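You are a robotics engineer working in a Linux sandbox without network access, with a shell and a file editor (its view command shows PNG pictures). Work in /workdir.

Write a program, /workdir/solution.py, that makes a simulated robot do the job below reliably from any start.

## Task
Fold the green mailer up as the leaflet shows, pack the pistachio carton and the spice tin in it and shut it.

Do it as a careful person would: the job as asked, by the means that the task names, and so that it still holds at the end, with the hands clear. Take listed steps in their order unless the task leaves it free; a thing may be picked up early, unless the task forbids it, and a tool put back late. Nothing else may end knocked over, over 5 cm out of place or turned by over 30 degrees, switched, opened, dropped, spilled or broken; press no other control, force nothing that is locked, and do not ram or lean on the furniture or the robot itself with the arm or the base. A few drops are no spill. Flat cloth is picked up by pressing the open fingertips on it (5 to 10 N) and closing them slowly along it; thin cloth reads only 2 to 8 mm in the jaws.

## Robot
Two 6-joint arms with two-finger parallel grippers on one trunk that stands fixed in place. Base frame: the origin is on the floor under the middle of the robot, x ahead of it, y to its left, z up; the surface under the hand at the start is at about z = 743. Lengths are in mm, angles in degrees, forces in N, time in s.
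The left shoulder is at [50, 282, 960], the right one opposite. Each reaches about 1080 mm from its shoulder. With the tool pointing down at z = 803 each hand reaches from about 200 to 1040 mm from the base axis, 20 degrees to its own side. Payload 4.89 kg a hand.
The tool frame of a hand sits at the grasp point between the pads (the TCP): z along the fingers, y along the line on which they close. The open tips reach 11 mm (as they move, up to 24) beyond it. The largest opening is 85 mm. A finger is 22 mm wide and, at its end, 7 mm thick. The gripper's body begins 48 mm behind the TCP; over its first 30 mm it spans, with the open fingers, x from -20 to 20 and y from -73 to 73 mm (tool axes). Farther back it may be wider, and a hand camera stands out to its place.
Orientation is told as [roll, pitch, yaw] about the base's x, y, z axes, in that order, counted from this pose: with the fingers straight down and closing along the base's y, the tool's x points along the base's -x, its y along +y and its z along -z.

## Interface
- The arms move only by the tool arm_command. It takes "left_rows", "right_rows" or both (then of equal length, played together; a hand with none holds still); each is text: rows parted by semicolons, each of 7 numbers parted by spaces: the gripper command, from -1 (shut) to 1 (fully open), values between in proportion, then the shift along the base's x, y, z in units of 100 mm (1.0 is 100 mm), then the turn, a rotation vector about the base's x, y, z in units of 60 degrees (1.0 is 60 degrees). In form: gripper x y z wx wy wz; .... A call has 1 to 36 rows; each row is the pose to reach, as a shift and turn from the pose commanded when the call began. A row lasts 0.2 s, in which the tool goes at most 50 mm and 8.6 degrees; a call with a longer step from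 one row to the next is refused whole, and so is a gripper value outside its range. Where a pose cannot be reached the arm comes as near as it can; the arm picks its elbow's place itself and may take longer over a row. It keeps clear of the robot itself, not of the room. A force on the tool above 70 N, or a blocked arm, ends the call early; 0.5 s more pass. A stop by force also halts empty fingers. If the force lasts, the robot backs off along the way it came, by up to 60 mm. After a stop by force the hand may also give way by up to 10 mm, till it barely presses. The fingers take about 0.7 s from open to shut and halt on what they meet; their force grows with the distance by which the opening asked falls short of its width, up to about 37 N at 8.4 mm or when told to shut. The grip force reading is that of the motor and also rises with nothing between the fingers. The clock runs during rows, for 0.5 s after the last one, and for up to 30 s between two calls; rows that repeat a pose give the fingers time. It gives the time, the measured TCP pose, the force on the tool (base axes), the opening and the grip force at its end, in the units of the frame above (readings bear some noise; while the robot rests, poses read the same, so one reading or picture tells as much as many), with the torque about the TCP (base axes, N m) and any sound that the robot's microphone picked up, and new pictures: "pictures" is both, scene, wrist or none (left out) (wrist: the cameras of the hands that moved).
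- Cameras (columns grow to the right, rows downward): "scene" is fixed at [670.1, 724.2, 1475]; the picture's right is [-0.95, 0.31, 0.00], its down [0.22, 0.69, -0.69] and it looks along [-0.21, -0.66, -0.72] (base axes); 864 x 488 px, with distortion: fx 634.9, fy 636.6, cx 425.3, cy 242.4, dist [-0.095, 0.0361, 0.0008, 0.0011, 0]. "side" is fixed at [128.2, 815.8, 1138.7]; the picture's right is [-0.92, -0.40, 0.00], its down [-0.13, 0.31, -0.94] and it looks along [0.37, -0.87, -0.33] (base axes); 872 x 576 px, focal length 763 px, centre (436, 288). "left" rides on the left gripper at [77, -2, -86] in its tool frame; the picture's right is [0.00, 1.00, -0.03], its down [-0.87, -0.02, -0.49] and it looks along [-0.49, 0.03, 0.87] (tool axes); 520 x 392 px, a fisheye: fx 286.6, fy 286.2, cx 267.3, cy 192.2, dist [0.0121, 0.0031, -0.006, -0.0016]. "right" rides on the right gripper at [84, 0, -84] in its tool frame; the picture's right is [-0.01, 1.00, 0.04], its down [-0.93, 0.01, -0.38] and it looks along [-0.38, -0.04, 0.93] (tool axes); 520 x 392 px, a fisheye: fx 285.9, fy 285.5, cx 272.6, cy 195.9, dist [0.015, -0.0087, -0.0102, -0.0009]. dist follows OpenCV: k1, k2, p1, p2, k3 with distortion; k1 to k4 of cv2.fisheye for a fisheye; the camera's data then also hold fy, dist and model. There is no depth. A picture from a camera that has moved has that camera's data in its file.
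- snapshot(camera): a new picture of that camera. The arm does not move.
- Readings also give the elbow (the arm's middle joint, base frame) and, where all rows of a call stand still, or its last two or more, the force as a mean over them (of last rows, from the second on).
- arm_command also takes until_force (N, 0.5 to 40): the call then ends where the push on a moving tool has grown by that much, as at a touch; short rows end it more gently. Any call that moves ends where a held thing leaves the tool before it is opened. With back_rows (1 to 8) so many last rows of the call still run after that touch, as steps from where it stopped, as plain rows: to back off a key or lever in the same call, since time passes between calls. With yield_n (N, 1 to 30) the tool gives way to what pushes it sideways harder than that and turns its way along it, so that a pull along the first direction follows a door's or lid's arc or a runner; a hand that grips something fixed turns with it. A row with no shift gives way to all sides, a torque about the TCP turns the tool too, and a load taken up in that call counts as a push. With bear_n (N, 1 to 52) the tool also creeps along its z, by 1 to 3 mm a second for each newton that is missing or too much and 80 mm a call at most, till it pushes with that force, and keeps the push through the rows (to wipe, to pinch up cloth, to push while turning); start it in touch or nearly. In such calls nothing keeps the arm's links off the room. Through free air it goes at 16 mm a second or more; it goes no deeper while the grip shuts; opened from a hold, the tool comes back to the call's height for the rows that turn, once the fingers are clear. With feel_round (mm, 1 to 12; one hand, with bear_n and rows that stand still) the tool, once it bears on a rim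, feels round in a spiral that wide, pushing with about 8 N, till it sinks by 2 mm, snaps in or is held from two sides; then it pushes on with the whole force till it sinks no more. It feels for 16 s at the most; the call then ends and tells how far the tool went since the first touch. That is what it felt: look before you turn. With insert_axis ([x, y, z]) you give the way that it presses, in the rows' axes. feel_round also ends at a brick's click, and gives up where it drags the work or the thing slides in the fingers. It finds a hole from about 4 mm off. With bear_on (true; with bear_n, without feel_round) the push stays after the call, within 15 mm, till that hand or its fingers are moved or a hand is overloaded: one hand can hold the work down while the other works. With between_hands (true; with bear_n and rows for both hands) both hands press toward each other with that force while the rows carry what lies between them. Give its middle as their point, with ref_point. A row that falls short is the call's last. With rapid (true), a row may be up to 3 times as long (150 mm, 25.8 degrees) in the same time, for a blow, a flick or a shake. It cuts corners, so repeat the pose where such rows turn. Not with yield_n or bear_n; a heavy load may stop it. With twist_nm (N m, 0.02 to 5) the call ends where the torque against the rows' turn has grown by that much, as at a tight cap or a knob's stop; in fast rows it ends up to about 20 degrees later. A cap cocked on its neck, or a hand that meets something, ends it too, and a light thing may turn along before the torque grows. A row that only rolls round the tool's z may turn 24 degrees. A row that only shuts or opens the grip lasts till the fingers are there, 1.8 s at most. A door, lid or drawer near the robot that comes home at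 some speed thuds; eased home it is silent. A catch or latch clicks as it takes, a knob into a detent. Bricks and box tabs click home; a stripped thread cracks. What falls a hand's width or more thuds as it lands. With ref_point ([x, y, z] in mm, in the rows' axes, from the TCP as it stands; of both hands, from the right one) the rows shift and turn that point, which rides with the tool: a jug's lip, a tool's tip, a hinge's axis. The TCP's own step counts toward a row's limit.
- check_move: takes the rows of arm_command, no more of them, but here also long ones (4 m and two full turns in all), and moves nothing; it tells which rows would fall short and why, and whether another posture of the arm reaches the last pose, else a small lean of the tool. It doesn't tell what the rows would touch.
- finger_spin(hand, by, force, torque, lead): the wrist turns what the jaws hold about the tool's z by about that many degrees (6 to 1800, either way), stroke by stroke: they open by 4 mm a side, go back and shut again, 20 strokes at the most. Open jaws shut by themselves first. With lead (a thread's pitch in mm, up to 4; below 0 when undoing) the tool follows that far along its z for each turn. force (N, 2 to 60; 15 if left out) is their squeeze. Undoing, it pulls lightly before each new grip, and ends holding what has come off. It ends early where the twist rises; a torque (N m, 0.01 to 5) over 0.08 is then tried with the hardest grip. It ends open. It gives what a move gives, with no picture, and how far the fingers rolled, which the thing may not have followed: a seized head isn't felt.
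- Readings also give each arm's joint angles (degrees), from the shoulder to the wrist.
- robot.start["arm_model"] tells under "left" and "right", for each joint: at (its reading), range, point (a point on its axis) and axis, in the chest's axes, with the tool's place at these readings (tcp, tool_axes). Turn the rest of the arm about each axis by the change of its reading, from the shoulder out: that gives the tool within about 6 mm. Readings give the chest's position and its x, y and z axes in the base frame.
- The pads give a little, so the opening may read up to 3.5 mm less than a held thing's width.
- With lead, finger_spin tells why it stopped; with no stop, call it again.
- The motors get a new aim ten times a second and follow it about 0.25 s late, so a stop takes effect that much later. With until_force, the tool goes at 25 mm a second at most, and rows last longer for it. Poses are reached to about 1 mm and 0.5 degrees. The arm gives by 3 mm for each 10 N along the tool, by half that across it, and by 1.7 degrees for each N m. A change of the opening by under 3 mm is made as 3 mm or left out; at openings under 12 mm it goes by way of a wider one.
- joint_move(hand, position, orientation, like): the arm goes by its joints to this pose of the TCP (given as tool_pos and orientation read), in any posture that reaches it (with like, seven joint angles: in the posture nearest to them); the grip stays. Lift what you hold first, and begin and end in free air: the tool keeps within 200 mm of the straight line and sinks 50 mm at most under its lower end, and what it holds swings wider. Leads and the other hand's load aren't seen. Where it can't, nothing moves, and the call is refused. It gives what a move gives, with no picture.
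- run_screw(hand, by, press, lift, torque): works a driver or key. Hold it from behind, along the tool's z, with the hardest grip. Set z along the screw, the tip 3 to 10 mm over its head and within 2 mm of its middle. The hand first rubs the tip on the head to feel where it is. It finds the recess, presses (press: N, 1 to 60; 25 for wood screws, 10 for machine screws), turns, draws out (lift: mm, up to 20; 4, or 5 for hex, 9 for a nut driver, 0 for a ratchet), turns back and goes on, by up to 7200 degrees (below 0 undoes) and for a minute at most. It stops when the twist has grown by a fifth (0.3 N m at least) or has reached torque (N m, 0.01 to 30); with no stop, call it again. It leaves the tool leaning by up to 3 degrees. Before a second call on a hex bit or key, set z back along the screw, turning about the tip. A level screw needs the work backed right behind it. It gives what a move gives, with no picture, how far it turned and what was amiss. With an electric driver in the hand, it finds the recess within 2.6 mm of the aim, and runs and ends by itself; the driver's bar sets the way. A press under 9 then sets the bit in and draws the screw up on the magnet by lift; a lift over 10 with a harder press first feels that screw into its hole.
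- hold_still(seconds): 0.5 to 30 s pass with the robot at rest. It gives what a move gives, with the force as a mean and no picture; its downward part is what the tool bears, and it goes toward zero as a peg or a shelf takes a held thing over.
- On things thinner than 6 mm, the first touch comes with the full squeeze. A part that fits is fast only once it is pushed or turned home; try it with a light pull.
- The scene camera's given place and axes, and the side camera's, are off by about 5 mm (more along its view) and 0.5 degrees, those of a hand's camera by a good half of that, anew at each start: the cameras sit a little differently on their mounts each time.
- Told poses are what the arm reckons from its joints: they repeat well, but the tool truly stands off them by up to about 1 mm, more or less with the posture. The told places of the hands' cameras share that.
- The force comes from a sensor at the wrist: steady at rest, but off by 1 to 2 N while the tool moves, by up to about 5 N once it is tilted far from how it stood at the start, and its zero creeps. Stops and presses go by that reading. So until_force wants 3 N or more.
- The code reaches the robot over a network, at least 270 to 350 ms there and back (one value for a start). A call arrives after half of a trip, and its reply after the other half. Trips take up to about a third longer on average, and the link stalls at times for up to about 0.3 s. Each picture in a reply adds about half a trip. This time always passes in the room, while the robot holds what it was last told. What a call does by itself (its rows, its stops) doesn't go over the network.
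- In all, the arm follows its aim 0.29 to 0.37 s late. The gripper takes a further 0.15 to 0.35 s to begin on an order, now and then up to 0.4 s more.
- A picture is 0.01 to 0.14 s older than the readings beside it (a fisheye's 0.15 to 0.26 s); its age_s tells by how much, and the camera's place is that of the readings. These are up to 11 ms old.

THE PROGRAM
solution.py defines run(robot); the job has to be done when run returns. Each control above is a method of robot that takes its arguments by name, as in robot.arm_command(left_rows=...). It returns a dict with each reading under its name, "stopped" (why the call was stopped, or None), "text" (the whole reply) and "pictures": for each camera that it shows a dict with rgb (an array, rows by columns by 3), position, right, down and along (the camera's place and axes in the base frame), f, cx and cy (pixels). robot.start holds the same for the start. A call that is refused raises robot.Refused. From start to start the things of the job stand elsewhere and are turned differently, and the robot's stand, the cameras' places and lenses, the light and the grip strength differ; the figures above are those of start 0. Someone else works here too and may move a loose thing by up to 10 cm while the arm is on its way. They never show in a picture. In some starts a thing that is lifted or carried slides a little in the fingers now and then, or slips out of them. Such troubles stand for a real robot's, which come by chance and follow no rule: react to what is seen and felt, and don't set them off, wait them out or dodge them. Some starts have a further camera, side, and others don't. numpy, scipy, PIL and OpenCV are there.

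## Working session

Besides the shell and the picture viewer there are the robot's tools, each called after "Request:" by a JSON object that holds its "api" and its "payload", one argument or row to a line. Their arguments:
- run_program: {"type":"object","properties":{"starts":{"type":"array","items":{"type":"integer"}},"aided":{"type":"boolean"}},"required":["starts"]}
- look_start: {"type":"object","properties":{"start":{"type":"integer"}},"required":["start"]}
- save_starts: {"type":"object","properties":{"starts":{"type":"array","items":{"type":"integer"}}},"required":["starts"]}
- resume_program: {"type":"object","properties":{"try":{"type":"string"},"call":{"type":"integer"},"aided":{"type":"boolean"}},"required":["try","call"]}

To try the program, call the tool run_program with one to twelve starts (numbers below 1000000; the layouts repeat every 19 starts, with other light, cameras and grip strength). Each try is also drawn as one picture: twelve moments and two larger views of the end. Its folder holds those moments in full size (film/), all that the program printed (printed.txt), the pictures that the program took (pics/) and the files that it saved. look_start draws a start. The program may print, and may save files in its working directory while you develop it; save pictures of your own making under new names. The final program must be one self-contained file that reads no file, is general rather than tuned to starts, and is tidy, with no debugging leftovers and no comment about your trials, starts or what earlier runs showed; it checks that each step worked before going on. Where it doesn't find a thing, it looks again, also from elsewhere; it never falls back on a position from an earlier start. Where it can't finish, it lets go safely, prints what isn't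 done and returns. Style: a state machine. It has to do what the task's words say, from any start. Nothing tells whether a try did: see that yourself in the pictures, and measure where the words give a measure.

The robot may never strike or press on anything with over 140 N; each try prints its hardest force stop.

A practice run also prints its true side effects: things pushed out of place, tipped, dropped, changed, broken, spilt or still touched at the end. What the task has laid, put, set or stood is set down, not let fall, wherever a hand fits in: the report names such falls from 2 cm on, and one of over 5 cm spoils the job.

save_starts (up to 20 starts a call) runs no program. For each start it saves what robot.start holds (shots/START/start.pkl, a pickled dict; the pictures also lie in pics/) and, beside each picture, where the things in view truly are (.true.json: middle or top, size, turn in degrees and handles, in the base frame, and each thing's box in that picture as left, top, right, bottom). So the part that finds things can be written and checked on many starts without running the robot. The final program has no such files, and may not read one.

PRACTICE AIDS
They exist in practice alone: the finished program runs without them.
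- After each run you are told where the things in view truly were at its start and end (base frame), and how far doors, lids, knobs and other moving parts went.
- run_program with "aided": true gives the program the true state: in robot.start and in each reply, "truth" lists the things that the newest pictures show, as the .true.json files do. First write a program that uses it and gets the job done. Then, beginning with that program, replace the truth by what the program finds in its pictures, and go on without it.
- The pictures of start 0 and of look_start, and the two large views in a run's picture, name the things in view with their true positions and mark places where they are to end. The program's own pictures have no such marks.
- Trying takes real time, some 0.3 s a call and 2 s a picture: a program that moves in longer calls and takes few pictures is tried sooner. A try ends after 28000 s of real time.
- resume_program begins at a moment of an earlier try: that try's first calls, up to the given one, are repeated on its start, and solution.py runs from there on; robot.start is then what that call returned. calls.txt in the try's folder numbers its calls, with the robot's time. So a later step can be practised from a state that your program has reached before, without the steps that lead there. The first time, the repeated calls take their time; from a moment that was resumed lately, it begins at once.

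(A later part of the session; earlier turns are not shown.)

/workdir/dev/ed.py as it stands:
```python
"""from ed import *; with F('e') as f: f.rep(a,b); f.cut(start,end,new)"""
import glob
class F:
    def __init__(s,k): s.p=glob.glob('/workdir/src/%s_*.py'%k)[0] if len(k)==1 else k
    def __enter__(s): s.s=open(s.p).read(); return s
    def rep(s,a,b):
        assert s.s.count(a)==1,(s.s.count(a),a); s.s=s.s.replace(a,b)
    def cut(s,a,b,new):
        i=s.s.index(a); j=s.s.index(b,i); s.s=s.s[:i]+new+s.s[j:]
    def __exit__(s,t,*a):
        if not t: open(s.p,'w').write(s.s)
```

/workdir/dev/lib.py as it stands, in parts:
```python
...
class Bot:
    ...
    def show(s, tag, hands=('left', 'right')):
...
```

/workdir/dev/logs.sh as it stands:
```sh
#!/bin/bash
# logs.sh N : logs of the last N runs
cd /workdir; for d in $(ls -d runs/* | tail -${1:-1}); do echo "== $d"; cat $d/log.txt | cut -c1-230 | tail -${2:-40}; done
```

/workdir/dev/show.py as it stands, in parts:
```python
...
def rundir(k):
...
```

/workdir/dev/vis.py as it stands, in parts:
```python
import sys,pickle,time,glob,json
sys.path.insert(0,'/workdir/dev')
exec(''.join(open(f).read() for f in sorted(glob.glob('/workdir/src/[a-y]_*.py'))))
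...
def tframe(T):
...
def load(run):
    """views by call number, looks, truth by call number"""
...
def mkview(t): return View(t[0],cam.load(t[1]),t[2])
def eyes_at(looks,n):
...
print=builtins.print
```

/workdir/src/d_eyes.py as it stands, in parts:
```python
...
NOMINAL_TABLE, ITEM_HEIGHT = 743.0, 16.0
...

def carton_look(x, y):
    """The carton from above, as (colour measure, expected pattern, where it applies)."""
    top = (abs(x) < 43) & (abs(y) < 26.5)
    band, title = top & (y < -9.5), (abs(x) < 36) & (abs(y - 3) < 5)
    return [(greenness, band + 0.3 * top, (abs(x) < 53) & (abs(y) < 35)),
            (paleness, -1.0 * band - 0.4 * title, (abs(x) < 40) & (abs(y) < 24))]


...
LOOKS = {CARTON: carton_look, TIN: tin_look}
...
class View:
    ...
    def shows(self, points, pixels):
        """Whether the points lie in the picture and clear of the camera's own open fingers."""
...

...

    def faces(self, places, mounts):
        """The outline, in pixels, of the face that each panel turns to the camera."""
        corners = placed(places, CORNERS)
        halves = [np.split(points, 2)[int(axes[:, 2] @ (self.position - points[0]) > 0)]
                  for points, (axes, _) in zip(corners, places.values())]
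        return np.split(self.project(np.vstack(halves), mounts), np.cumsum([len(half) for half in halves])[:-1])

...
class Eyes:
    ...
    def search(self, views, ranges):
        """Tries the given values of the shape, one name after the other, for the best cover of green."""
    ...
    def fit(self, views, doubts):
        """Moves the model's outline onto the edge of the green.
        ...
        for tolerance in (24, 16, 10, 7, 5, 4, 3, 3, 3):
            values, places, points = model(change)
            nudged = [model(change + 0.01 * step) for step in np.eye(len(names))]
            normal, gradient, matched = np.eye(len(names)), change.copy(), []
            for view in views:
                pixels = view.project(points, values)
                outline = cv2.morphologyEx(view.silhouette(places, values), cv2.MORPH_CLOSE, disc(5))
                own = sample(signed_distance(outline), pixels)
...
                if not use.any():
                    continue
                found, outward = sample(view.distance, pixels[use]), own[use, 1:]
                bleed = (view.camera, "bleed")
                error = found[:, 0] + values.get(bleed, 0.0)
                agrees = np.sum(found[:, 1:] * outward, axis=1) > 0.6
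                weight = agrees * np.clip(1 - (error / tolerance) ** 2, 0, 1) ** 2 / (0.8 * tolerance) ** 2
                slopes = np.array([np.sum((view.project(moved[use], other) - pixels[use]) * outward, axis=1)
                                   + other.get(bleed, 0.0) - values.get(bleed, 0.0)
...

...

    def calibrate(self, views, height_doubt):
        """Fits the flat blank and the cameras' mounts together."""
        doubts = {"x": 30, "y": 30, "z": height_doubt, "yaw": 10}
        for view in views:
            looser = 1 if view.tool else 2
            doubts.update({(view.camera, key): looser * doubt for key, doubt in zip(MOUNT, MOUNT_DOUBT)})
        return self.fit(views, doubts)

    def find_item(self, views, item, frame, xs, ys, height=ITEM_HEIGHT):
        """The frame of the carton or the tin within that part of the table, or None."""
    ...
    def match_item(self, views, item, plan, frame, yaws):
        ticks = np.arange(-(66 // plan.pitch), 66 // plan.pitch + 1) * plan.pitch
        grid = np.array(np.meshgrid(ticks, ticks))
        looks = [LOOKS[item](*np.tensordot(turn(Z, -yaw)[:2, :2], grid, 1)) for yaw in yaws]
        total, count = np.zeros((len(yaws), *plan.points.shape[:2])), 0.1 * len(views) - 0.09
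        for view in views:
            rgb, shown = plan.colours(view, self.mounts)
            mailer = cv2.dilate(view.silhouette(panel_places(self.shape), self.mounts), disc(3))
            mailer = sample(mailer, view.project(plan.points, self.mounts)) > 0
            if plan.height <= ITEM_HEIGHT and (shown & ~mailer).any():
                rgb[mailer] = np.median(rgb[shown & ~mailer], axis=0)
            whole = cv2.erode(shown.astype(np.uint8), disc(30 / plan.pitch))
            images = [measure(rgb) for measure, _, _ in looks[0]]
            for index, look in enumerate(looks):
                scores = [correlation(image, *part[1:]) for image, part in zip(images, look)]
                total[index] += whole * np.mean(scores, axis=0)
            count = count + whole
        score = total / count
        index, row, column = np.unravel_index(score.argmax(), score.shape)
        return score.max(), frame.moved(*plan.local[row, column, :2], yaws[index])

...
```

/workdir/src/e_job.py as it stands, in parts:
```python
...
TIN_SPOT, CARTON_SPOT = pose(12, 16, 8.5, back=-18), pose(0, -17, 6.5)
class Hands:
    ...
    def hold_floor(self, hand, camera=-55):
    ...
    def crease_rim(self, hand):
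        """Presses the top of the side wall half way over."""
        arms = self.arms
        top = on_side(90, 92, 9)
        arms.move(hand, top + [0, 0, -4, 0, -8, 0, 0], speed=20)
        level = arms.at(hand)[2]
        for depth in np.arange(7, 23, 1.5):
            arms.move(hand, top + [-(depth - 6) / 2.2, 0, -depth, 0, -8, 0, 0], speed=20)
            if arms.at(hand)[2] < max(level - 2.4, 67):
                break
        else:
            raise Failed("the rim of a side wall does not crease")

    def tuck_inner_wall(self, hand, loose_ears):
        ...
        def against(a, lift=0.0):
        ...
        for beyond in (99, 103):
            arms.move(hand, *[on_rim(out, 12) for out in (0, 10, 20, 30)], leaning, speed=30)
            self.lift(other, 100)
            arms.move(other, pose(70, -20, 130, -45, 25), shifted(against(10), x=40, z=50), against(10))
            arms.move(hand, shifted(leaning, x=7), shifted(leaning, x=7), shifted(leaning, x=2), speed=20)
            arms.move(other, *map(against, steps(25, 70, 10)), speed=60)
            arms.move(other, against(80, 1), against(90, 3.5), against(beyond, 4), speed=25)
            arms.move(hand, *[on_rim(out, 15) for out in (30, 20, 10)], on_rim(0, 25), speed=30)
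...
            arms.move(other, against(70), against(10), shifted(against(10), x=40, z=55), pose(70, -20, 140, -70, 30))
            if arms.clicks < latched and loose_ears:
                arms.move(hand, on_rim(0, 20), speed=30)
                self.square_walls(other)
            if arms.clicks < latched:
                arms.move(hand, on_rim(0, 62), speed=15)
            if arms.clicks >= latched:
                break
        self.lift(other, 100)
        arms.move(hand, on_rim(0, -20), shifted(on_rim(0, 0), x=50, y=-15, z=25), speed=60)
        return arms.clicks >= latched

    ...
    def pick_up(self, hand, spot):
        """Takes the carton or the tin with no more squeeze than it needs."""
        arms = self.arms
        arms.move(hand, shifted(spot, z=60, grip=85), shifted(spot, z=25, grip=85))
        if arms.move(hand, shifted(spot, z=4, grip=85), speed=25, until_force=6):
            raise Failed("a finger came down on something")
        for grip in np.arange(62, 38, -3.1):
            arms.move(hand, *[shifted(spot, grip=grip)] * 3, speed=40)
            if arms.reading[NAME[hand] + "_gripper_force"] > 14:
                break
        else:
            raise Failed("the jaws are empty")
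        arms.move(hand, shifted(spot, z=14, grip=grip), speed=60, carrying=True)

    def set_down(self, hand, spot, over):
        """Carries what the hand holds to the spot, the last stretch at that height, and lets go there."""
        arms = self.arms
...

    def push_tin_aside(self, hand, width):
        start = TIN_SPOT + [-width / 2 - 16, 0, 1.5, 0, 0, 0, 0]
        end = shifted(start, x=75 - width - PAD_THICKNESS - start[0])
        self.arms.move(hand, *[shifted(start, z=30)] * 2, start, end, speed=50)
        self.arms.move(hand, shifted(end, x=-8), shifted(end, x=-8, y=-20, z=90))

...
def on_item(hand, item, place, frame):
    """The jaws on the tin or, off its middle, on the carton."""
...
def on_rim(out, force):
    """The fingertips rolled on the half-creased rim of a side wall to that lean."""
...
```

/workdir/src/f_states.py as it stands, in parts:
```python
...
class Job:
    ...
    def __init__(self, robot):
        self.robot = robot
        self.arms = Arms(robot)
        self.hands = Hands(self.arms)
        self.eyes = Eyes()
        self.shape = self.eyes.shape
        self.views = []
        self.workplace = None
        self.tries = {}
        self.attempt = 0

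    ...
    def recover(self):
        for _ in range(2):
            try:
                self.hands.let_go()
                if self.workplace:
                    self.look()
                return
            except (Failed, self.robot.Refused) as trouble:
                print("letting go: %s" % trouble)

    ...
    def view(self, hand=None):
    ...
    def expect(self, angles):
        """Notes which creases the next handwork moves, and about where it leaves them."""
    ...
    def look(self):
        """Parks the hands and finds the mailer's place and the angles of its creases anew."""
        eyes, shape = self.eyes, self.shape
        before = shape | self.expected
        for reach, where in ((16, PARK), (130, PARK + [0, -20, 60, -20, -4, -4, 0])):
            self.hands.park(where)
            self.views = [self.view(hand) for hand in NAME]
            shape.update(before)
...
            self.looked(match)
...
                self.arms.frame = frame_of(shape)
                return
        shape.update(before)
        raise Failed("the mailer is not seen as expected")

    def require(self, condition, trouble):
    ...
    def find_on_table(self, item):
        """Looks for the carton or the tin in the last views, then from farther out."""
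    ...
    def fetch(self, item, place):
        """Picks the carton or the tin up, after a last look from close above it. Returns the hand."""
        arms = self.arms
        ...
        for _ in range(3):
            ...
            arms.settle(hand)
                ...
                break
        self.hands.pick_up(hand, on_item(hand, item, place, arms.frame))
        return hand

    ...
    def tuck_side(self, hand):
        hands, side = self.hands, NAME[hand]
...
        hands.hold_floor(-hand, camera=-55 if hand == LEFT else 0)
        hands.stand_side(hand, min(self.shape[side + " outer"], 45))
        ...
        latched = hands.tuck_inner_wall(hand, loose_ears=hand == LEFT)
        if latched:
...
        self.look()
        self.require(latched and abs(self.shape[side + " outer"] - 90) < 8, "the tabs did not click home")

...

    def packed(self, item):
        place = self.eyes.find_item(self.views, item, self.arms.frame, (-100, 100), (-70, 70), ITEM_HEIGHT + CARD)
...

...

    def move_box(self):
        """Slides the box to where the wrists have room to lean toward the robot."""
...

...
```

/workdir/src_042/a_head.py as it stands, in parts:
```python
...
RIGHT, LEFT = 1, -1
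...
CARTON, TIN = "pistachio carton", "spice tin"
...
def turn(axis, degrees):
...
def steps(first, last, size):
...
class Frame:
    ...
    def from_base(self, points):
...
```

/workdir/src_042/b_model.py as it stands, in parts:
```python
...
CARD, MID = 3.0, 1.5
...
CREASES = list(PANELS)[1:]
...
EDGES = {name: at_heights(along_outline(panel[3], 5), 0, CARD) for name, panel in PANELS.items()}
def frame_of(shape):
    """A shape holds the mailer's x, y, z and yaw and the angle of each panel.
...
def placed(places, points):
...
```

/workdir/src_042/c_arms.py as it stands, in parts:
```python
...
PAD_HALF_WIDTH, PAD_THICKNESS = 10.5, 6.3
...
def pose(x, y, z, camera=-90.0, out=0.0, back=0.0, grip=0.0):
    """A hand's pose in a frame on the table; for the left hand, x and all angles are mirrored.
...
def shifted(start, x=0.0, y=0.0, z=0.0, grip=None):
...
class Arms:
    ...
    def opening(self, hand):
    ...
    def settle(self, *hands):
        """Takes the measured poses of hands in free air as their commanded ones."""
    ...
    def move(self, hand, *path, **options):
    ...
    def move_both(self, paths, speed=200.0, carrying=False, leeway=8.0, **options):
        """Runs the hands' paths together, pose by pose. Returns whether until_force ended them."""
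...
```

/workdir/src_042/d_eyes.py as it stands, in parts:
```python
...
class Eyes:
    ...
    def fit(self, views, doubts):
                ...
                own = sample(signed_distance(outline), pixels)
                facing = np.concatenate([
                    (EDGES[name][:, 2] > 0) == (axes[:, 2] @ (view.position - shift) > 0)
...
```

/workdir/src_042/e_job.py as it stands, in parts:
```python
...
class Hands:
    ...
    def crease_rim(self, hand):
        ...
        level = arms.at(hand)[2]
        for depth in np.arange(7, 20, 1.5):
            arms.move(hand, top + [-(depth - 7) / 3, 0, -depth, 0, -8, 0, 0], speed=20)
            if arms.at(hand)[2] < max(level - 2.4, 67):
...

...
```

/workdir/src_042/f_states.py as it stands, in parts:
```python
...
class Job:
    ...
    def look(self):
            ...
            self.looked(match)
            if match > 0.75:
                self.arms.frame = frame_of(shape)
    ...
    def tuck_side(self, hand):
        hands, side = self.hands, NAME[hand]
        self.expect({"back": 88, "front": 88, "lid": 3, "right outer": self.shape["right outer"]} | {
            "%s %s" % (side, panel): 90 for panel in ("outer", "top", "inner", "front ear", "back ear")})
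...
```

View /workdir/v/a.png

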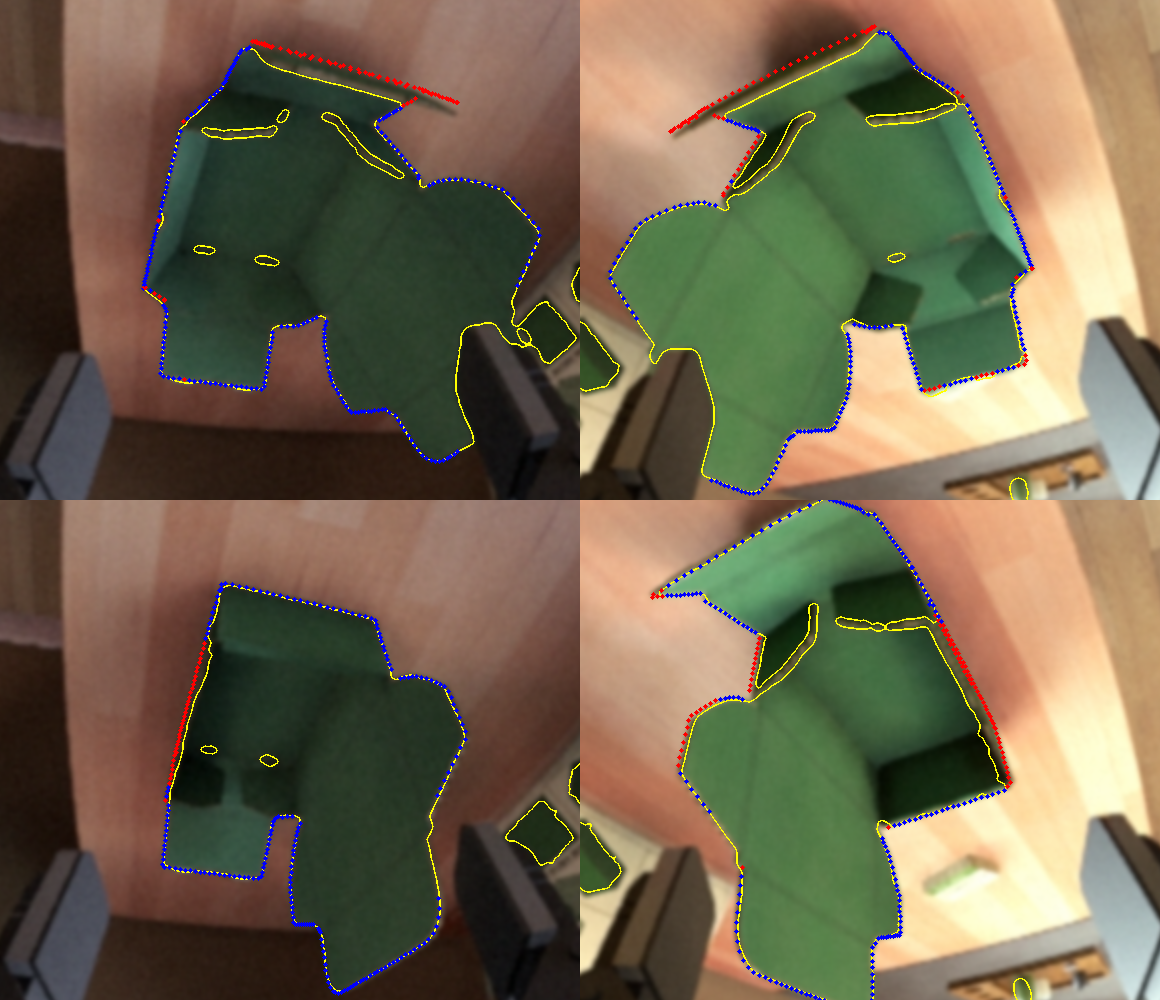

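```bash
cd /workdir && cat > /tmp/e.py <<'E'
import sys; sys.path.insert(0,'/workdir/dev')
from ed import *
with F('d') as f:
    f.cut("                facing = np.concatenate([","                if not use.any()",'''                use = view.facing(places) & view.shows(points, pixels) & (own[:, 0] > -1.5)
''')
    f.rep('''    def faces(self, places, mounts):''','''    def facing(self, places):
        """Which of the panels' edge points border a face that is seen, and not just edge on."""
        rays = [self.position - points for points in placed(places, EDGES)]
        return np.concatenate([np.sign(EDGES[name][:, 2] - MID) * (ray @ axes[:, 2]) > 0.25 * np.linalg.norm(ray, axis=1)
                               for ray, (name, (axes, _)) in zip(rays, places.items())])

    def faces(self, places, mounts):''')
    f.rep('''    def calibrate(self, views''','''    def follow(self, views, bent, reach):
        """Finds the mailer within reach of its last place, with the named creases bent anew."""
        ranges = {name: np.arange(-4, 125, 6) for name in bent}
        for name, size in (("x", reach), ("y", reach), ("yaw", reach / 3)):
            ranges[name] = self.shape[name] + steps(-size, size, size / reach * 4)
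        self.search(views, ranges)
        return self.fit(views, dict.fromkeys(CREASES, 3) | dict.fromkeys([*bent, "x", "y", "yaw"], 15))

    def calibrate(self, views''')
with F('f') as f:
    f.cut("            ranges = {name: np.arange(-4","            self.looked(match)","            match = eyes.follow(self.views, self.expected, reach)\n")
    f.cut('''        self.expect({"back": 88, "front": 88, "lid": 3''',"        hands.hold_floor(-hand, camera=-55",'''        panels = [side + " " + panel for panel in ("outer", "top", "inner")]
        self.expect({name: self.shape[name] for name in ("back", "front", "right outer", *panels)})
''')
    f.rep('''        self.look()
        self.require(latched and''','''        if latched:
            self.shape.update(dict.fromkeys([*panels, side + " front ear", side + " back ear"], 90), front=87)
            self.expect({"back": 87, "right outer": self.shape["right outer"], panels[0]: 90})
        self.look()
        self.require(latched and''')
    f.rep("if match > 0.75:","if match > 0.7:")
with F('e') as f:
    f.rep('''            if arms.clicks < latched:
                arms.move_both({hand: [on_rim(0, 52)], other: [against(beyond - 3, 0)]}, speed=15)
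''','''            arms.move_both({hand: [on_rim(0, 56)], other: [against(beyond - 3, -2)]}, speed=15)
''')
    f.rep("np.arange(7, 20, 1.5)","np.arange(7, 23, 1.5)")
    f.rep("[-(depth - 7) / 3, 0, -depth","[-(depth - 6) / 2.2, 0, -depth")
E
python3 /tmp/e.py; cat > dev/relook.py <<'E'
"""relook.py RUN.. : redo every look offline"""
import sys; sys.path.insert(0,'/workdir/dev')
from vis import *
for run in sys.argv[1:]:
  V,looks,TT=load(run); rec=pickle.load(open(show.rundir(run)+'/rec.pkl','rb')); out=[]
  for a,l in zip(looks,looks[1:]):
    n=l['n']; e=eyes_at([a],n); ex=dict(l['expected']); e.shape.update(ex)
    if e.shape['left top']>70:
        e.shape['front']=87; ex={k:v for k,v in ex.items() if k in('back','left outer','right outer','lid','flap') or 'wing' in k or v<80}
    m=e.follow([mkview(V[k]) for k in (n,n-1)],ex,16); t=tframe(rec[n-2]['truth']|rec[n-1]['truth'])
    out.append('%d m%.2f %.1f,%.1f,%.1f'%(n,m,*t.from_base(frame_of(e.shape).origin)[:2],e.shape['yaw']-t.yaw))
  print(run,' | '.join(out))
E
time python3 dev/relook.py 41 42
```

```text
41 22 m0.91 0.1,0.7,-0.1 | 50 m0.94 1.6,-0.2,0.1 | 73 m0.92 1.7,-0.4,-0.1 | 79 m0.88 1.7,-0.5,-0.1 | 91 m0.90 1.9,0.1,-0.2
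42 21 m0.95 0.5,0.7,-0.2 | 43 m0.95 0.9,0.8,-0.0 | 76 m0.88 2.2,0.8,0.2 | 107 m0.92 0.4,-1.0,-0.2 | 129 m0.95 0.1,-1.5,-0.2 | 150 m0.96 0.2,-1.3,-0.3 | 162 m0.02 -3.3,-119.3,-6.1 | 176 m0.94 0.9,-1.0,-0.1 | 211 m0.93 -0.2,-0.8,0.1
real	0m9.103s
user	0m8.578s
sys	0m0.678s
```

```bash
cd /workdir && cat > /tmp/e.py <<'E'
import sys; sys.path.insert(0,'/workdir/dev')
from ed import *
with F('d') as f:
    f.cut("def carton_look(x, y):","LOOKS =",'''def carton_look(x, y, boxed):
    """The carton from above, as (colour measure, expected pattern, where it applies)."""
    top, around = (abs(x) < 43) & (abs(y) < 26.5), (abs(x) < 53) & (abs(y) < 35)
    band, title = top & (y < -9.5), (abs(x) < 36) & (abs(y - 3) < 5)
    return [(paleness, top - 0.4 * band, around) if boxed else (greenness, band + 0.3 * top, around),
            (paleness, -1.0 * band - 0.4 * title, (abs(x) < 40) & (abs(y) < 24))]


def tin_look(x, y, boxed):
    radius = np.hypot(x, y)
    return [(rosiness, np.interp(radius, [12, 20, 25, 33], [0.7, 1, 1, 0]), radius < (40 if boxed else 48))]


''')
    f.rep('''        looks = [LOOKS[item](*np.tensordot(turn(Z, -yaw)[:2, :2], grid, 1)) for yaw in yaws]''','''        boxed = plan.height > ITEM_HEIGHT
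        looks = [LOOKS[item](*np.tensordot(turn(Z, -yaw)[:2, :2], grid, 1), boxed) for yaw in yaws]''')
    f.rep("if plan.height <= ITEM_HEIGHT and","if not boxed and")
with F('e') as f:
    f.cut("    def push_tin_aside","        self.arms.move(hand, shifted(end, x=-8)",'''    def push_tin_aside(self, hand, x, y, width):
        start = pose(x - width / 2 - 16, np.clip(y, -16, 16), 10, back=np.interp(y, [-16, 16], [0, -18]))
        end = shifted(start, x=75 - width - PAD_THICKNESS - start[0])
        self.arms.move(hand, shifted(start, y=-25, z=110), shifted(start, y=-8, z=30))
        self.arms.move(hand, start, end, speed=50)
''')
with F('f') as f:
    f.cut("    def packed(self, item):","    def move_box",'''    def find_in_box(self, item, hand):
        """Looks into the box from above. Returns the item's x and y in it, or None."""
        self.arms.move(hand, pose(5, -12, 135, grip=85))
        self.arms.settle(hand)
        frame = self.arms.frame
        place = self.eyes.find_item([self.view(hand)], item, frame, (-70, 70), (-40, 40), ITEM_HEIGHT + CARD)
        self.found(item, place)
        self.look()
        return place and self.arms.frame.from_base(place.origin)[:2].tolist()

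    def pack(self, item, spot_for):
        place = self.attempt and self.find_in_box(item, LEFT)
        if not place:
            hand = self.fetch(item, self.find_on_table(item))
            self.hands.set_down(hand, spot_for(hand), 88)
            place = self.find_in_box(item, hand)
        self.require(place, "the %s is not seen in the box" % item)
        return place

    def pack_tin(self):
        self.expect({})
        self.tin = self.pack(TIN, lambda hand: TIN_SPOT)
        return self.push_tin_aside

    def push_tin_aside(self):
        x, y = self.tin
        hand = RIGHT if x > 0 else LEFT
        if abs(x) < TIN_ASIDE:
            self.hands.push_tin_aside(hand, abs(x), y, self.widths[TIN])
            self.tin = self.find_in_box(TIN, hand) or self.tin
        self.require(abs(self.tin[0]) >= TIN_ASIDE, "the tin leaves no room for the carton")
        return self.pack_carton

    def pack_carton(self):
        self.pack(CARTON, lambda hand: shifted(CARTON_SPOT, x=-17 * hand * np.sign(self.tin[0])))
        return self.move_box

''')
    f.rep("        self.hands.pick_up(hand, on_item(hand, item, place, arms.frame))\n","        self.widths[item] = self.hands.pick_up(hand, on_item(hand, item, place, arms.frame))\n")
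    f.rep("        self.workplace = None\n","        self.expected = {}\n        self.workplace = None\n        self.widths = {}\n        self.tin = None\n")
with F('e') as f:
    f.rep("speed=60, carrying=True)\n\n","speed=60, carrying=True)\n        return arms.opening(hand)\n\n")
    f.rep("no more squeeze than it needs.","no more squeeze than it needs. Returns its width.")
E
python3 /tmp/e.py; ./full 1
```

```text
(no output)
```

Request:
{"api": "run_program", "payload": {
  "starts": [0,2,5,8,9,14],
  "aided": true
}}

```text
start 0: the program ran to its end; ended at 577 s after 251 calls; force stops 1, the hardest at 76 N; side effects: mailer is still touched; spice tin is still touched; picture: runs/043_start0/film.png
truly, at the start (base frame, mm): green mailer middle [509.0, 5.0, 745.0], turned -52.0 degrees; pistachio carton middle [470.0, 335.0, 752.0], turned -117.0 degrees; green mailer inside top [512.0, 7.0, 746.0], turned -52.0 degrees; spice tin middle [479.0, -304.0, 751.0], turned -77.0 degrees; green mailer left lid wing middle [580.0, 194.0, 745.0], turned to 0.0 degrees (shut 90.0, open 0.0); green mailer tuck flap middle [708.0, 163.0, 745.0], turned to -0.0 degrees (shut 90.0, open 0.0); green mailer lid middle [644.0, 112.0, 745.0], turned to -0.0 degrees (shut 90.0, open 0.0); green mailer left back ear middle [505.0, 148.0, 745.0], turned to 0.0 degrees (shut 90.0, open 0.0); green mailer back wall middle [578.0, 59.0, 745.0], turned to -0.0 degrees (shut 90.0, open 0.0); green mailer right inner wall middle [628.0, -145.0, 745.0], turned to 0.0 degrees (shut 90.0, open 0.0); green mailer right wall top middle [607.0, -119.0, 745.0], turned to 0.0 degrees (shut 90.0, open 0.0); green mailer right lid wing middle [710.0, 31.0,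 745.0], turned to 0.0 degrees (shut 90.0, open 0.0); green mailer left outer wall middle [432.0, 102.0, 745.0], turned to -0.0 degrees (shut 90.0, open 0.0); green mailer left wall top middle [411.0, 128.0, 745.0], turned to 0.0 degrees (shut 90.0, open 0.0); green mailer left inner wall middle [390.0, 154.0, 745.0], turned to 0.0 degrees (shut 90.0, open 0.0); green mailer right outer wall middle [586.0, -92.0, 745.0], turned to -0.0 degrees (shut 90.0, open 0.0)
truly, at the end (base frame, mm): green mailer middle [436.0, -71.0, 745.0], turned -78.0 degrees; pistachio carton middle [470.0, 335.0, 752.0], turned -117.0 degrees; green mailer inside top [439.0, -70.0, 746.0], turned -78.0 degrees; spice tin middle [482.0, -313.0, 751.0], turned -73.0 degrees; green mailer right inner wall middle [476.0, -258.0, 745.0], turned to 0.1 degrees (shut 90.0, open 0.0); green mailer front wall middle [369.0, -86.0, 773.0], turned to 67.6 degrees (shut 90.0, open 0.0); green mailer left front ear middle [370.0, 15.0, 781.0], turned to 71.8 degrees (shut 90.0, open 0.0); green mailer back wall middle [504.0, -56.0, 772.0], turned to 63.0 degrees (shut 90.0, open 0.0); green mailer left back ear middle [462.0, 35.0, 782.0], turned to 70.2 degrees (shut 90.0, open 0.0); green mailer left outer wall middle [410.0, 44.0, 763.0], turned to 35.3 degrees (shut 90.0, open 0.0); green mailer right wall top middle [469.0, -225.0, 745.0], turned to -0.1 degrees (shut 90.0, open 0.0); green mailer left wall top middle [404.0, 71.0, 782.0], turned to 1.4 degrees (shut 90.0, open 0.0); green mailer right outer wall middle [462.0, -192.0, 745.0], turned to 0.0 degrees (shut 90.0, open 0.0); green mailer right front ear middle [412.0, -174.0, 781.0], turned to 76.2 degrees (shut 90.0, open 0.0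); green mailer left inner wall middle [401.0, 86.0, 812.0], turned to 29.5 degrees (shut 90.0, open 0.0); green mailer right back ear middle [503.0, -155.0, 782.0], turned to 74.7 degrees (shut 90.0, open 0.0)
truly, parts that move: green mailer left lid wing turns from 90 (shut) to 0 (open) degrees: 0 at the start, -6.4 to 0.1 on the way, -1.2 at the end; green mailer tuck flap turns from 90 (shut) to 0 (open) degrees: -0 at the start, -0 to 2.7 on the way, 1.3 at the end; green mailer lid turns from 90 (shut) to 0 (open) degrees: -0 at the start, -0.9 to 10.8 on the way, 1 at the end; green mailer left back ear turns from 90 (shut) to 0 (open) degrees: 0 at the start, -1.1 to 135.4 on the way, 70.2 at the end; green mailer back wall turns from 90 (shut) to 0 (open) degrees: -0 at the start, -0 to 135.2 on the way, 63 at the end; green mailer right inner wall turns from 90 (shut) to 0 (open) degrees: 0 at the start, 0 to 0.2 on the way, 0.1 at the end; green mailer right wall top turns from 90 (shut) to 0 (open) degrees: 0 at the start, -0.2 to 0.1 on the way, -0.1 at the end; green mailer right lid wing turns from 90 (shut) to 0 (open) degrees: 0 at the start, 0 to 0.2 on the way, 0.2 at the end

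start 2: the program ran to its end; ended at 448 s after 217 calls; force stops 0; side effects: mailer left back ear is still touched; mailer right inner is still touched; picture: runs/043_start2/film.png
truly, at the start (base frame, mm): green mailer middle [521.0, 106.0, 741.0], turned -39.0 degrees; pistachio carton middle [414.0, 456.0, 748.0], turned 116.0 degrees; green mailer inside top [524.0, 109.0, 742.0], turned -39.0 degrees; spice tin middle [490.0, -195.0, 748.0], turned -97.0 degrees; green mailer right front ear middle [558.0, -33.0, 741.0], turned to -0.0 degrees (shut 90.0, open 0.0); green mailer left lid wing middle [548.0, 306.0, 741.0], turned to 0.0 degrees (shut 90.0, open 0.0); green mailer left back ear middle [485.0, 244.0, 741.0], turned to 0.0 degrees (shut 90.0, open 0.0); green mailer right wall top middle [645.0, 7.0, 741.0], turned to 0.0 degrees (shut 90.0, open 0.0); green mailer right outer wall middle [618.0, 28.0, 741.0], turned to -0.0 degrees (shut 90.0, open 0.0); green mailer lid middle [629.0, 240.0, 741.0], turned to -0.0 degrees (shut 90.0, open 0.0); green mailer right inner wall middle [671.0, -14.0, 741.0], turned to 0.0 degrees (shut 90.0, open 0.0); green mailer tuck flap middle [680.0, 304.0, 741.0], turned to -0.0 degrees (shut 90.0, open 0.0); green mailer front wall middle [467.0, 38.0, 741.0], turned to 0.0 degrees (shut 90.0, open 0.0); green mailer back wall middle [576.0, 174.0, 741.0], turned to -0.0 degrees (shut 90.0, open 0.0); green mailer left outer wall middle [424.0, 183.0, 741.0], turned to -0.0 degrees (shut 90.0, open 0.0); green mailer left wall top middle [398.0, 204.0, 741.0], turned to 0.0 degrees (shut 90.0, open 0.0)
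truly, at the end (base frame, mm): green mailer middle [435.0, 29.0, 741.0], turned -70.0 degrees; pistachio carton middle [414.0, 456.0, 748.0], turned 116.0 degrees; green mailer inside top [439.0, 30.0, 742.0], turned -70.0 degrees; spice tin middle [495.0, -214.0, 748.0], turned -92.0 degrees; green mailer right inner wall middle [499.0, -151.0, 741.0], turned to 0.1 degrees (shut 90.0, open 0.0); green mailer right wall top middle [488.0, -120.0, 741.0], turned to -0.1 degrees (shut 90.0, open 0.0); green mailer left back ear middle [445.0, 142.0, 775.0], turned to 57.4 degrees (shut 90.0, open 0.0); green mailer left outer wall middle [394.0, 146.0, 741.0], turned to 0.0 degrees (shut 90.0, open 0.0); green mailer left wall top middle [383.0, 178.0, 741.0], turned to -0.1 degrees (shut 90.0, open 0.0); green mailer right outer wall middle [477.0, -88.0, 741.0], turned to -0.0 degrees (shut 90.0, open 0.0); green mailer left inner wall middle [372.0, 209.0, 741.0], turned to 0.1 degrees (shut 90.0, open 0.0); green mailer left lid wing middle [493.0, 160.0, 850.0], turned to -1.1 degrees (shut 90.0, open 0.0); green mailer left front ear middle [333.0, 115.0, 767.0], turned to -0.9 degrees (shut 90.0, open 0.0); green mailer right back ear middle [509.0, -47.0, 776.0], turned to 75.1 degrees (shut 90.0, open 0.0); green mailer right front ear middle [425.0, -76.0, 777.0], turned to 76.9 degrees (shut 90.0, open 0.0); green mailer back wall middle [499.0, 51.0, 769.0], turned to 70.0 degrees (shut 90.0, open 0.0)
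truly, parts that move: green mailer right front ear turns from 90 (shut) to 0 (open) degrees: -0 at the start, -3.5 to 142 on the way, 76.9 at the end; green mailer left lid wing turns from 90 (shut) to 0 (open) degrees: 0 at the start, -10.4 to 0 on the way, -1.1 at the end; green mailer left back ear turns from 90 (shut) to 0 (open) degrees: 0 at the start, -1.2 to 57.5 on the way, 57.4 at the end; green mailer right wall top turns from 90 (shut) to 0 (open) degrees: 0 at the start, -0.2 to 0.4 on the way, -0.1 at the end; green mailer right outer wall turns from 90 (shut) to 0 (open) degrees: -0 at the start, -0 to 2.9 on the way, -0 at the end; green mailer lid turns from 90 (shut) to 0 (open) degrees: -0 at the start, -1.3 to 10.7 on the way, -1.3 at the end; green mailer right inner wall turns from 90 (shut) to 0 (open) degrees: 0 at the start, 0 to 0.2 on the way, 0.1 at the end; green mailer tuck flap turns from 90 (shut) to 0 (open) degrees: -0 at the start, -0 to 2.6 on the way, 1.3 at the end

start 5: the program ran to its end; ended at 711 s after 306 calls; force stops 1, the hardest at 85 N; side effects: mailer left roll is still touched; mailer front is still touched; picture: runs/043_start5/film.png
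truly, at the start (base frame, mm): green mailer middle [651.0, -68.0, 738.0], turned -60.0 degrees; pistachio carton middle [579.0, 325.0, 745.0], turned -102.0 degrees; green mailer inside top [655.0, -66.0, 739.0], turned -60.0 degrees; spice tin middle [668.0, -313.0, 745.0], turned -85.0 degrees; green mailer left inner wall middle [555.0, 97.0, 738.0], turned to 0.0 degrees (shut 90.0, open 0.0); green mailer left wall top middle [572.0, 68.0, 738.0], turned to 0.0 degrees (shut 90.0, open 0.0); green mailer left back ear middle [667.0, 74.0, 738.0], turned to 0.0 degrees (shut 90.0, open 0.0); green mailer left lid wing middle [748.0, 109.0, 738.0], turned to 0.0 degrees (shut 90.0, open 0.0); green mailer left outer wall middle [589.0, 39.0, 738.0], turned to -0.0 degrees (shut 90.0, open 0.0); green mailer right front ear middle [635.0, -211.0, 738.0], turned to -0.0 degrees (shut 90.0, open 0.0); green mailer left front ear middle [519.0, -12.0, 738.0], turned to -0.0 degrees (shut 90.0, open 0.0); green mailer right inner wall middle [747.0, -234.0, 738.0], turned to 0.0 degrees (shut 90.0, open 0.0); green mailer right wall top middle [730.0, -205.0, 738.0], turned to 0.0 degrees (shut 90.0, open 0.0); green mailer back wall middle [726.0, -25.0, 738.0], turned to -0.0 degrees (shut 90.0, open 0.0); green mailer right outer wall middle [713.0, -176.0, 738.0], turned to -0.0 degrees (shut 90.0, open 0.0); green mailer lid middle [800.0, 18.0, 738.0], turned to -0.0 degrees (shut 90.0, open 0.0)
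truly, at the end (base frame, mm): green mailer middle [667.0, -49.0, 738.0], turned -67.0 degrees; pistachio carton middle [579.0, 325.0, 745.0], turned -102.0 degrees; green mailer inside top [671.0, -47.0, 739.0], turned -67.0 degrees; spice tin middle [711.0, -370.0, 745.0], turned -171.0 degrees; green mailer left wall top middle [632.0, 34.0, 799.0], turned to 91.3 degrees (shut 90.0, open 0.0); green mailer front wall middle [615.0, -71.0, 768.0], turned to 90.6 degrees (shut 90.0, open 0.0); green mailer left front ear middle [604.0, 22.0, 767.0], turned to 89.5 degrees (shut 90.0, open 0.0); green mailer left outer wall middle [631.0, 37.0, 769.0], turned to 89.6 degrees (shut 90.0, open 0.0); green mailer left inner wall middle [634.0, 31.0, 769.0], turned to 88.1 degrees (shut 90.0, open 0.0); green mailer left back ear middle [662.0, 47.0, 768.0], turned to 89.5 degrees (shut 90.0, open 0.0); green mailer back wall middle [720.0, -27.0, 769.0], turned to 88.0 degrees (shut 90.0, open 0.0); green mailer left lid wing middle [683.0, 71.0, 855.0], turned to 0.0 degrees (shut 90.0, open 0.0); green mailer lid middle [724.0, -25.0, 854.0], turned to -0.7 degrees (shut 90.0, open 0.0); green mailer right front ear middle [675.0, -151.0, 767.0], turned to 73.1 degrees (shut 90.0, open 0.0); green mailer right back ear middle [736.0, -125.0, 768.0], turned to 73.6 degrees (shut 90.0, open 0.0); green mailer right outer wall middle [715.0, -163.0, 742.0], turned to 7.2 degrees (shut 90.0, open 0.0)
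truly, parts that move: green mailer left inner wall turns from 90 (shut) to 0 (open) degrees: 0 at the start, 0 to 120.4 on the way, 88.1 at the end; green mailer left wall top turns from 90 (shut) to 0 (open) degrees: 0 at the start, -0.2 to 92.3 on the way, 91.3 at the end; green mailer left back ear turns from 90 (shut) to 0 (open) degrees: 0 at the start, -1 to 136.1 on the way, 89.5 at the end; green mailer left lid wing turns from 90 (shut) to 0 (open) degrees: 0 at the start, 0 to 0 on the way, 0 at the end; green mailer left outer wall turns from 90 (shut) to 0 (open) degrees: -0 at the start, -0 to 91.8 on the way, 89.6 at the end; green mailer right front ear turns from 90 (shut) to 0 (open) degrees: -0 at the start, -3.4 to 142.6 on the way, 73.1 at the end; green mailer left front ear turns from 90 (shut) to 0 (open) degrees: -0 at the start, -3.4 to 140.2 on the way, 89.5 at the end; green mailer right inner wall turns from 90 (shut) to 0 (open) degrees: 0 at the start, 0 to 59.9 on the way, 27.9 at the end

start 8: the program ran to its end; ended at 254 s after 146 calls; force stops 0; side effects: mailer is still touched; picture: runs/043_start8/film.png
truly, at the start (base frame, mm): green mailer middle [722.0, -55.0, 743.0], turned -12.0 degrees; pistachio carton middle [556.0, 238.0, 751.0], turned -77.0 degrees; green mailer inside top [723.0, -51.0, 745.0], turned -12.0 degrees; spice tin middle [821.0, -237.0, 751.0], turned -49.0 degrees; green mailer left lid wing middle [655.0, 136.0, 743.0], turned to 0.0 degrees (shut 90.0, open 0.0); green mailer front wall middle [705.0, -140.0, 743.0], turned to 0.0 degrees (shut 90.0, open 0.0); green mailer left front ear middle [592.0, -115.0, 743.0], turned to -0.0 degrees (shut 90.0, open 0.0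); green mailer left back ear middle [627.0, 52.0, 743.0], turned to 0.0 degrees (shut 90.0, open 0.0); green mailer tuck flap middle [774.0, 194.0, 743.0], turned to -0.0 degrees (shut 90.0, open 0.0); green mailer right front ear middle [817.0, -162.0, 743.0], turned to -0.0 degrees (shut 90.0, open 0.0); green mailer lid middle [758.0, 114.0, 743.0], turned to -0.0 degrees (shut 90.0, open 0.0); green mailer left inner wall middle [535.0, -16.0, 743.0], turned to 0.0 degrees (shut 90.0, open 0.0); green mailer left outer wall middle [601.0, -30.0, 743.0], turned to -0.0 degrees (shut 90.0, open 0.0); green mailer left wall top middle [568.0, -23.0, 743.0], turned to 0.0 degrees (shut 90.0, open 0.0); green mailer back wall middle [740.0, 31.0, 743.0], turned to -0.0 degrees (shut 90.0, open 0.0); green mailer right outer wall middle [844.0, -80.0, 743.0], turned to -0.0 degrees (shut 90.0, open 0.0)
truly, at the end (base frame, mm): green mailer middle [697.0, -77.0, 743.0], turned -57.0 degrees; pistachio carton middle [556.0, 238.0, 751.0], turned -77.0 degrees; green mailer inside top [700.0, -75.0, 745.0], turned -57.0 degrees; spice tin middle [869.0, -326.0, 751.0], turned 145.0 degrees; green mailer front wall middle [625.0, -124.0, 752.0], turned to 17.0 degrees (shut 90.0, open 0.0); green mailer back wall middle [769.0, -31.0, 753.0], turned to 18.7 degrees (shut 90.0, open 0.0); green mailer right outer wall middle [764.0, -182.0, 743.0], turned to 0.4 degrees (shut 90.0, open 0.0); green mailer right front ear middle [688.0, -220.0, 752.0], turned to 0.0 degrees (shut 90.0, open 0.0); green mailer right back ear middle [830.0, -128.0, 753.0], turned to 0.1 degrees (shut 90.0, open 0.0); green mailer right wall top middle [782.0, -210.0, 744.0], turned to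 0.1 degrees (shut 90.0, open 0.0); green mailer left front ear middle [563.0, -27.0, 752.0], turned to 0.0 degrees (shut 90.0, open 0.0); green mailer lid middle [836.0, 13.0, 781.0], turned to 0.1 degrees (shut 90.0, open 0.0); green mailer right inner wall middle [800.0, -238.0, 744.0], turned to -0.0 degrees (shut 90.0, open 0.0); green mailer left outer wall middle [629.0, 27.0, 743.0], turned to 0.3 degrees (shut 90.0, open 0.0); green mailer left back ear middle [705.0, 65.0, 753.0], turned to 0.0 degrees (shut 90.0, open 0.0); green mailer right lid wing middle [894.0, -75.0, 781.0], turned to 0.2 degrees (shut 90.0, open 0.0)
truly, parts that move: green mailer left lid wing turns from 90 (shut) to 0 (open) degrees: 0 at the start, 0 to 0 on the way, 0 at the end; green mailer front wall turns from 90 (shut) to 0 (open) degrees: 0 at the start, 0 to 38.6 on the way, 17 at the end; green mailer left front ear turns from 90 (shut) to 0 (open) degrees: -0 at the start, -0 to -0 on the way, 0 at the end; green mailer left back ear turns from 90 (shut) to 0 (open) degrees: 0 at the start, -0.1 to 0 on the way, 0 at the end; green mailer tuck flap turns from 90 (shut) to 0 (open) degrees: -0 at the start, -0 to -0 on the way, -0 at the end; green mailer right front ear turns from 90 (shut) to 0 (open) degrees: -0 at the start, -0 to -0 on the way, 0 at the end; green mailer lid turns from 90 (shut) to 0 (open) degrees: -0 at the start, -0 to 0.3 on the way, 0.1 at the end; green mailer left inner wall turns from 90 (shut) to 0 (open) degrees: 0 at the start, 0 to 0 on the way, -0 at the end

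start 9: the program ran to its end; ended at 568 s after 248 calls; force stops 0; side effects: none; picture: runs/043_start9/film.png
truly, at the start (base frame, mm): green mailer middle [445.0, -56.0, 748.0], turned -73.0 degrees; pistachio carton middle [420.0, 210.0, 755.0], turned -23.0 degrees; green mailer inside top [448.0, -55.0, 750.0], turned -73.0 degrees; spice tin middle [411.0, -323.0, 756.0], turned -85.0 degrees; green mailer left lid wing middle [579.0, 94.0, 748.0], turned to 0.0 degrees (shut 90.0, open 0.0); green mailer left back ear middle [493.0, 79.0, 748.0], turned to 0.0 degrees (shut 90.0, open 0.0); green mailer left inner wall middle [388.0, 126.0, 748.0], turned to 0.0 degrees (shut 90.0, open 0.0); green mailer left wall top middle [398.0, 94.0, 748.0], turned to 0.0 degrees (shut 90.0, open 0.0); green mailer lid middle [609.0, -6.0, 748.0], turned to -0.0 degrees (shut 90.0, open 0.0); green mailer tuck flap middle [687.0, 18.0, 748.0], turned to -0.0 degrees (shut 90.0, open 0.0); green mailer left outer wall middle [408.0, 62.0, 748.0], turned to -0.0 degrees (shut 90.0, open 0.0); mailer leaflet middle [841.0, -86.0, 879.0], turned -83.0 degrees; green mailer back wall middle [528.0, -31.0, 748.0], turned to -0.0 degrees (shut 90.0, open 0.0); green mailer right inner wall middle [501.0, -239.0, 748.0], turned to 0.0 degrees (shut 90.0, open 0.0); press base middle [959.0, -474.0, 874.0], turned -88.0 degrees; green mailer right lid wing middle [641.0, -105.0, 748.0], turned to 0.0 degrees (shut 90.0, open 0.0)
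truly, at the end (base frame, mm): green mailer middle [377.0, -224.0, 748.0], turned -62.0 degrees; pistachio carton middle [435.0, 272.0, 755.0], turned 3.0 degrees; green mailer inside top [380.0, -222.0, 750.0], turned -62.0 degrees; spice tin middle [496.0, -442.0, 756.0], turned -143.0 degrees; green mailer tuck flap middle [498.0, -159.0, 928.0], turned to 1.3 degrees (shut 90.0, open 0.0); green mailer right lid wing middle [518.0, -267.0, 855.0], turned to 0.2 degrees (shut 90.0, open 0.0); green mailer right front ear middle [375.0, -333.0, 786.0], turned to 76.2 degrees (shut 90.0, open 0.0); green mailer lid middle [469.0, -175.0, 854.0], turned to -1.0 degrees (shut 90.0, open 0.0); green mailer left lid wing middle [420.0, -82.0, 854.0], turned to -1.4 degrees (shut 90.0, open 0.0); green mailer right back ear middle [463.0, -287.0, 785.0], turned to 75.0 degrees (shut 90.0, open 0.0); green mailer front wall middle [312.0, -258.0, 773.0], turned to 55.9 degrees (shut 90.0, open 0.0); green mailer right outer wall middle [435.0, -333.0, 748.0], turned to -0.0 degrees (shut 90.0, open 0.0); green mailer right wall top middle [451.0, -363.0, 748.0], turned to 0.1 degrees (shut 90.0, open 0.0); green mailer left inner wall middle [287.0, -55.0, 748.0], turned to 0.1 degrees (shut 90.0, open 0.0); green mailer back wall middle [438.0, -191.0, 776.0], turned to 66.3 degrees (shut 90.0, open 0.0); green mailer left back ear middle [382.0, -91.0, 776.0], turned to 4.4 degrees (shut 90.0, open 0.0)
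truly, parts that move: green mailer left lid wing turns from 90 (shut) to 0 (open) degrees: 0 at the start, -8.9 to 0 on the way, -1.4 at the end; green mailer left back ear turns from 90 (shut) to 0 (open) degrees: 0 at the start, -1.2 to 17.3 on the way, 4.4 at the end; green mailer left inner wall turns from 90 (shut) to 0 (open) degrees: 0 at the start, 0 to 0.1 on the way, 0.1 at the end; green mailer left wall top turns from 90 (shut) to 0 (open) degrees: 0 at the start, -0.1 to 0.1 on the way, -0.1 at the end; green mailer lid turns from 90 (shut) to 0 (open) degrees: -0 at the start, -1 to 10.5 on the way, -1 at the end; green mailer tuck flap turns from 90 (shut) to 0 (open) degrees: -0 at the start, -0 to 2.5 on the way, 1.3 at the end; green mailer left outer wall turns from 90 (shut) to 0 (open) degrees: -0 at the start, -0.2 to 2.6 on the way, 0 at the end; green mailer back wall turns from 90 (shut) to 0 (open) degrees: -0 at the start, -0 to 135.3 on the way, 66.3 at the end

start 14: the program ran to its end; ended at 437 s after 220 calls; force stops 0; side effects: mailer right back ear is still touched; mailer left inner is still touched; picture: runs/043_start14/film.png
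truly, at the start (base frame, mm): green mailer middle [419.0, -257.0, 737.0], turned -55.0 degrees; pistachio carton middle [513.0, 53.0, 745.0], turned -99.0 degrees; green mailer inside top [423.0, -255.0, 739.0], turned -55.0 degrees; spice tin middle [381.0, -501.0, 745.0], turned -107.0 degrees; green mailer left lid wing middle [502.0, -72.0, 737.0], turned to 0.0 degrees (shut 90.0, open 0.0); green mailer left back ear middle [424.0, -114.0, 737.0], turned to 0.0 degrees (shut 90.0, open 0.0); green mailer right inner wall middle [528.0, -414.0, 737.0], turned to 0.0 degrees (shut 90.0, open 0.0); green mailer right front ear middle [415.0, -400.0, 737.0], turned to -0.0 degrees (shut 90.0, open 0.0); green mailer right wall top middle [509.0, -387.0, 737.0], turned to 0.0 degrees (shut 90.0, open 0.0); green mailer lid middle [561.0, -159.0, 737.0], turned to -0.0 degrees (shut 90.0, open 0.0); green mailer back wall middle [491.0, -207.0, 737.0], turned to -0.0 degrees (shut 90.0, open 0.0); green mailer left outer wall middle [349.0, -155.0, 737.0], turned to -0.0 degrees (shut 90.0, open 0.0); green mailer left wall top middle [330.0, -127.0, 737.0], turned to 0.0 degrees (shut 90.0, open 0.0); green mailer right outer wall middle [490.0, -359.0, 737.0], turned to -0.0 degrees (shut 90.0, open 0.0); green mailer left inner wall middle [311.0, -100.0, 737.0], turned to 0.0 degrees (shut 90.0, open 0.0); green mailer tuck flap middle [628.0, -112.0, 737.0], turned to -0.0 degrees (shut 90.0, open 0.0)
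truly, at the end (base frame, mm): green mailer middle [420.0, -120.0, 738.0], turned -109.0 degrees; pistachio carton middle [512.0, 182.0, 745.0], turned -11.0 degrees; green mailer inside top [424.0, -121.0, 739.0], turned -109.0 degrees; spice tin middle [390.0, -441.0, 745.0], turned 117.0 degrees; green mailer left inner wall middle [481.0, 61.0, 737.0], turned to 0.1 degrees (shut 90.0, open 0.0); green mailer left wall top middle [470.0, 29.0, 737.0], turned to -0.1 degrees (shut 90.0, open 0.0); green mailer right back ear middle [435.0, -240.0, 771.0], turned to 41.6 degrees (shut 90.0, open 0.0); green mailer right wall top middle [369.0, -270.0, 738.0], turned to -0.2 degrees (shut 90.0, open 0.0); green mailer right outer wall middle [380.0, -238.0, 738.0], turned to 0.0 degrees (shut 90.0, open 0.0); green mailer left outer wall middle [460.0, -3.0, 738.0], turned to -0.0 degrees (shut 90.0, open 0.0); green mailer right inner wall middle [358.0, -301.0, 738.0], turned to 0.2 degrees (shut 90.0, open 0.0); green mailer right lid wing middle [482.0, -252.0, 845.0], turned to 0.2 degrees (shut 90.0, open 0.0); green mailer left front ear middle [394.0, 10.0, 765.0], turned to -0.9 degrees (shut 90.0, open 0.0); green mailer left back ear middle [521.0, -33.0, 764.0], turned to -1.1 degrees (shut 90.0, open 0.0); green mailer right front ear middle [321.0, -208.0, 765.0], turned to -0.9 degrees (shut 90.0, open 0.0); green mailer back wall middle [485.0, -142.0, 766.0], turned to 67.1 degrees (shut 90.0, open 0.0)
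truly, parts that move: green mailer left lid wing turns from 90 (shut) to 0 (open) degrees: 0 at the start, 0 to 0 on the way, 0 at the end; green mailer left back ear turns from 90 (shut) to 0 (open) degrees: 0 at the start, -1.2 to 0 on the way, -1.1 at the end; green mailer right inner wall turns from 90 (shut) to 0 (open) degrees: 0 at the start, 0 to 0.2 on the way, 0.2 at the end; green mailer right front ear turns from 90 (shut) to 0 (open) degrees: -0 at the start, -3.7 to -0 on the way, -0.9 at the end; green mailer right wall top turns from 90 (shut) to 0 (open) degrees: 0 at the start, -0.2 to 0.1 on the way, -0.2 at the end; green mailer lid turns from 90 (shut) to 0 (open) degrees: -0 at the start, -0 to 10.6 on the way, 1 at the end; green mailer back wall turns from 90 (shut) to 0 (open) degrees: -0 at the start, -0 to 135.3 on the way, 67.1 at the end; green mailer left outer wall turns from 90 (shut) to 0 (open) degrees: -0 at the start, -0 to 1.1 on the way, -0 at the end
```

```bash
cd /workdir; dev/logs.sh 6 | grep -E '==|!!|out of|Error|Trace' | cut -c1-170
```

```text
== runs/043_start0
@36 !! square blank: the blank did not follow the hand
@169 !! fold ears: an ear has sprung back
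@251 !! raise right side: stopped in row 10 (right hand): the force on the tool passed its limit at 76 N (the readings are from after the stop); the commanded pose is now
== runs/043_start14
@167 !! fold ears: a hand does not reach its place
@220 !! fold ears: a hand does not reach its place
== runs/043_start2
@144 !! fold ears: a hand does not reach its place
@217 !! fold ears: a hand does not reach its place
== runs/043_start5
@264 !! tuck left side: the tabs did not click home
@306 !! tuck left side: stopped in row 6 (right hand): the force on the tool passed its limit at 85 N (the readings are from after the stop); the commanded pose is now th
== runs/043_start8
@114 !! crease walls: a hand does not reach its place
@146 !! crease walls: a hand does not reach its place
== runs/043_start9
@189 !! fold ears: an ear has sprung back
@248 !! fold ears: an ear has sprung back
```

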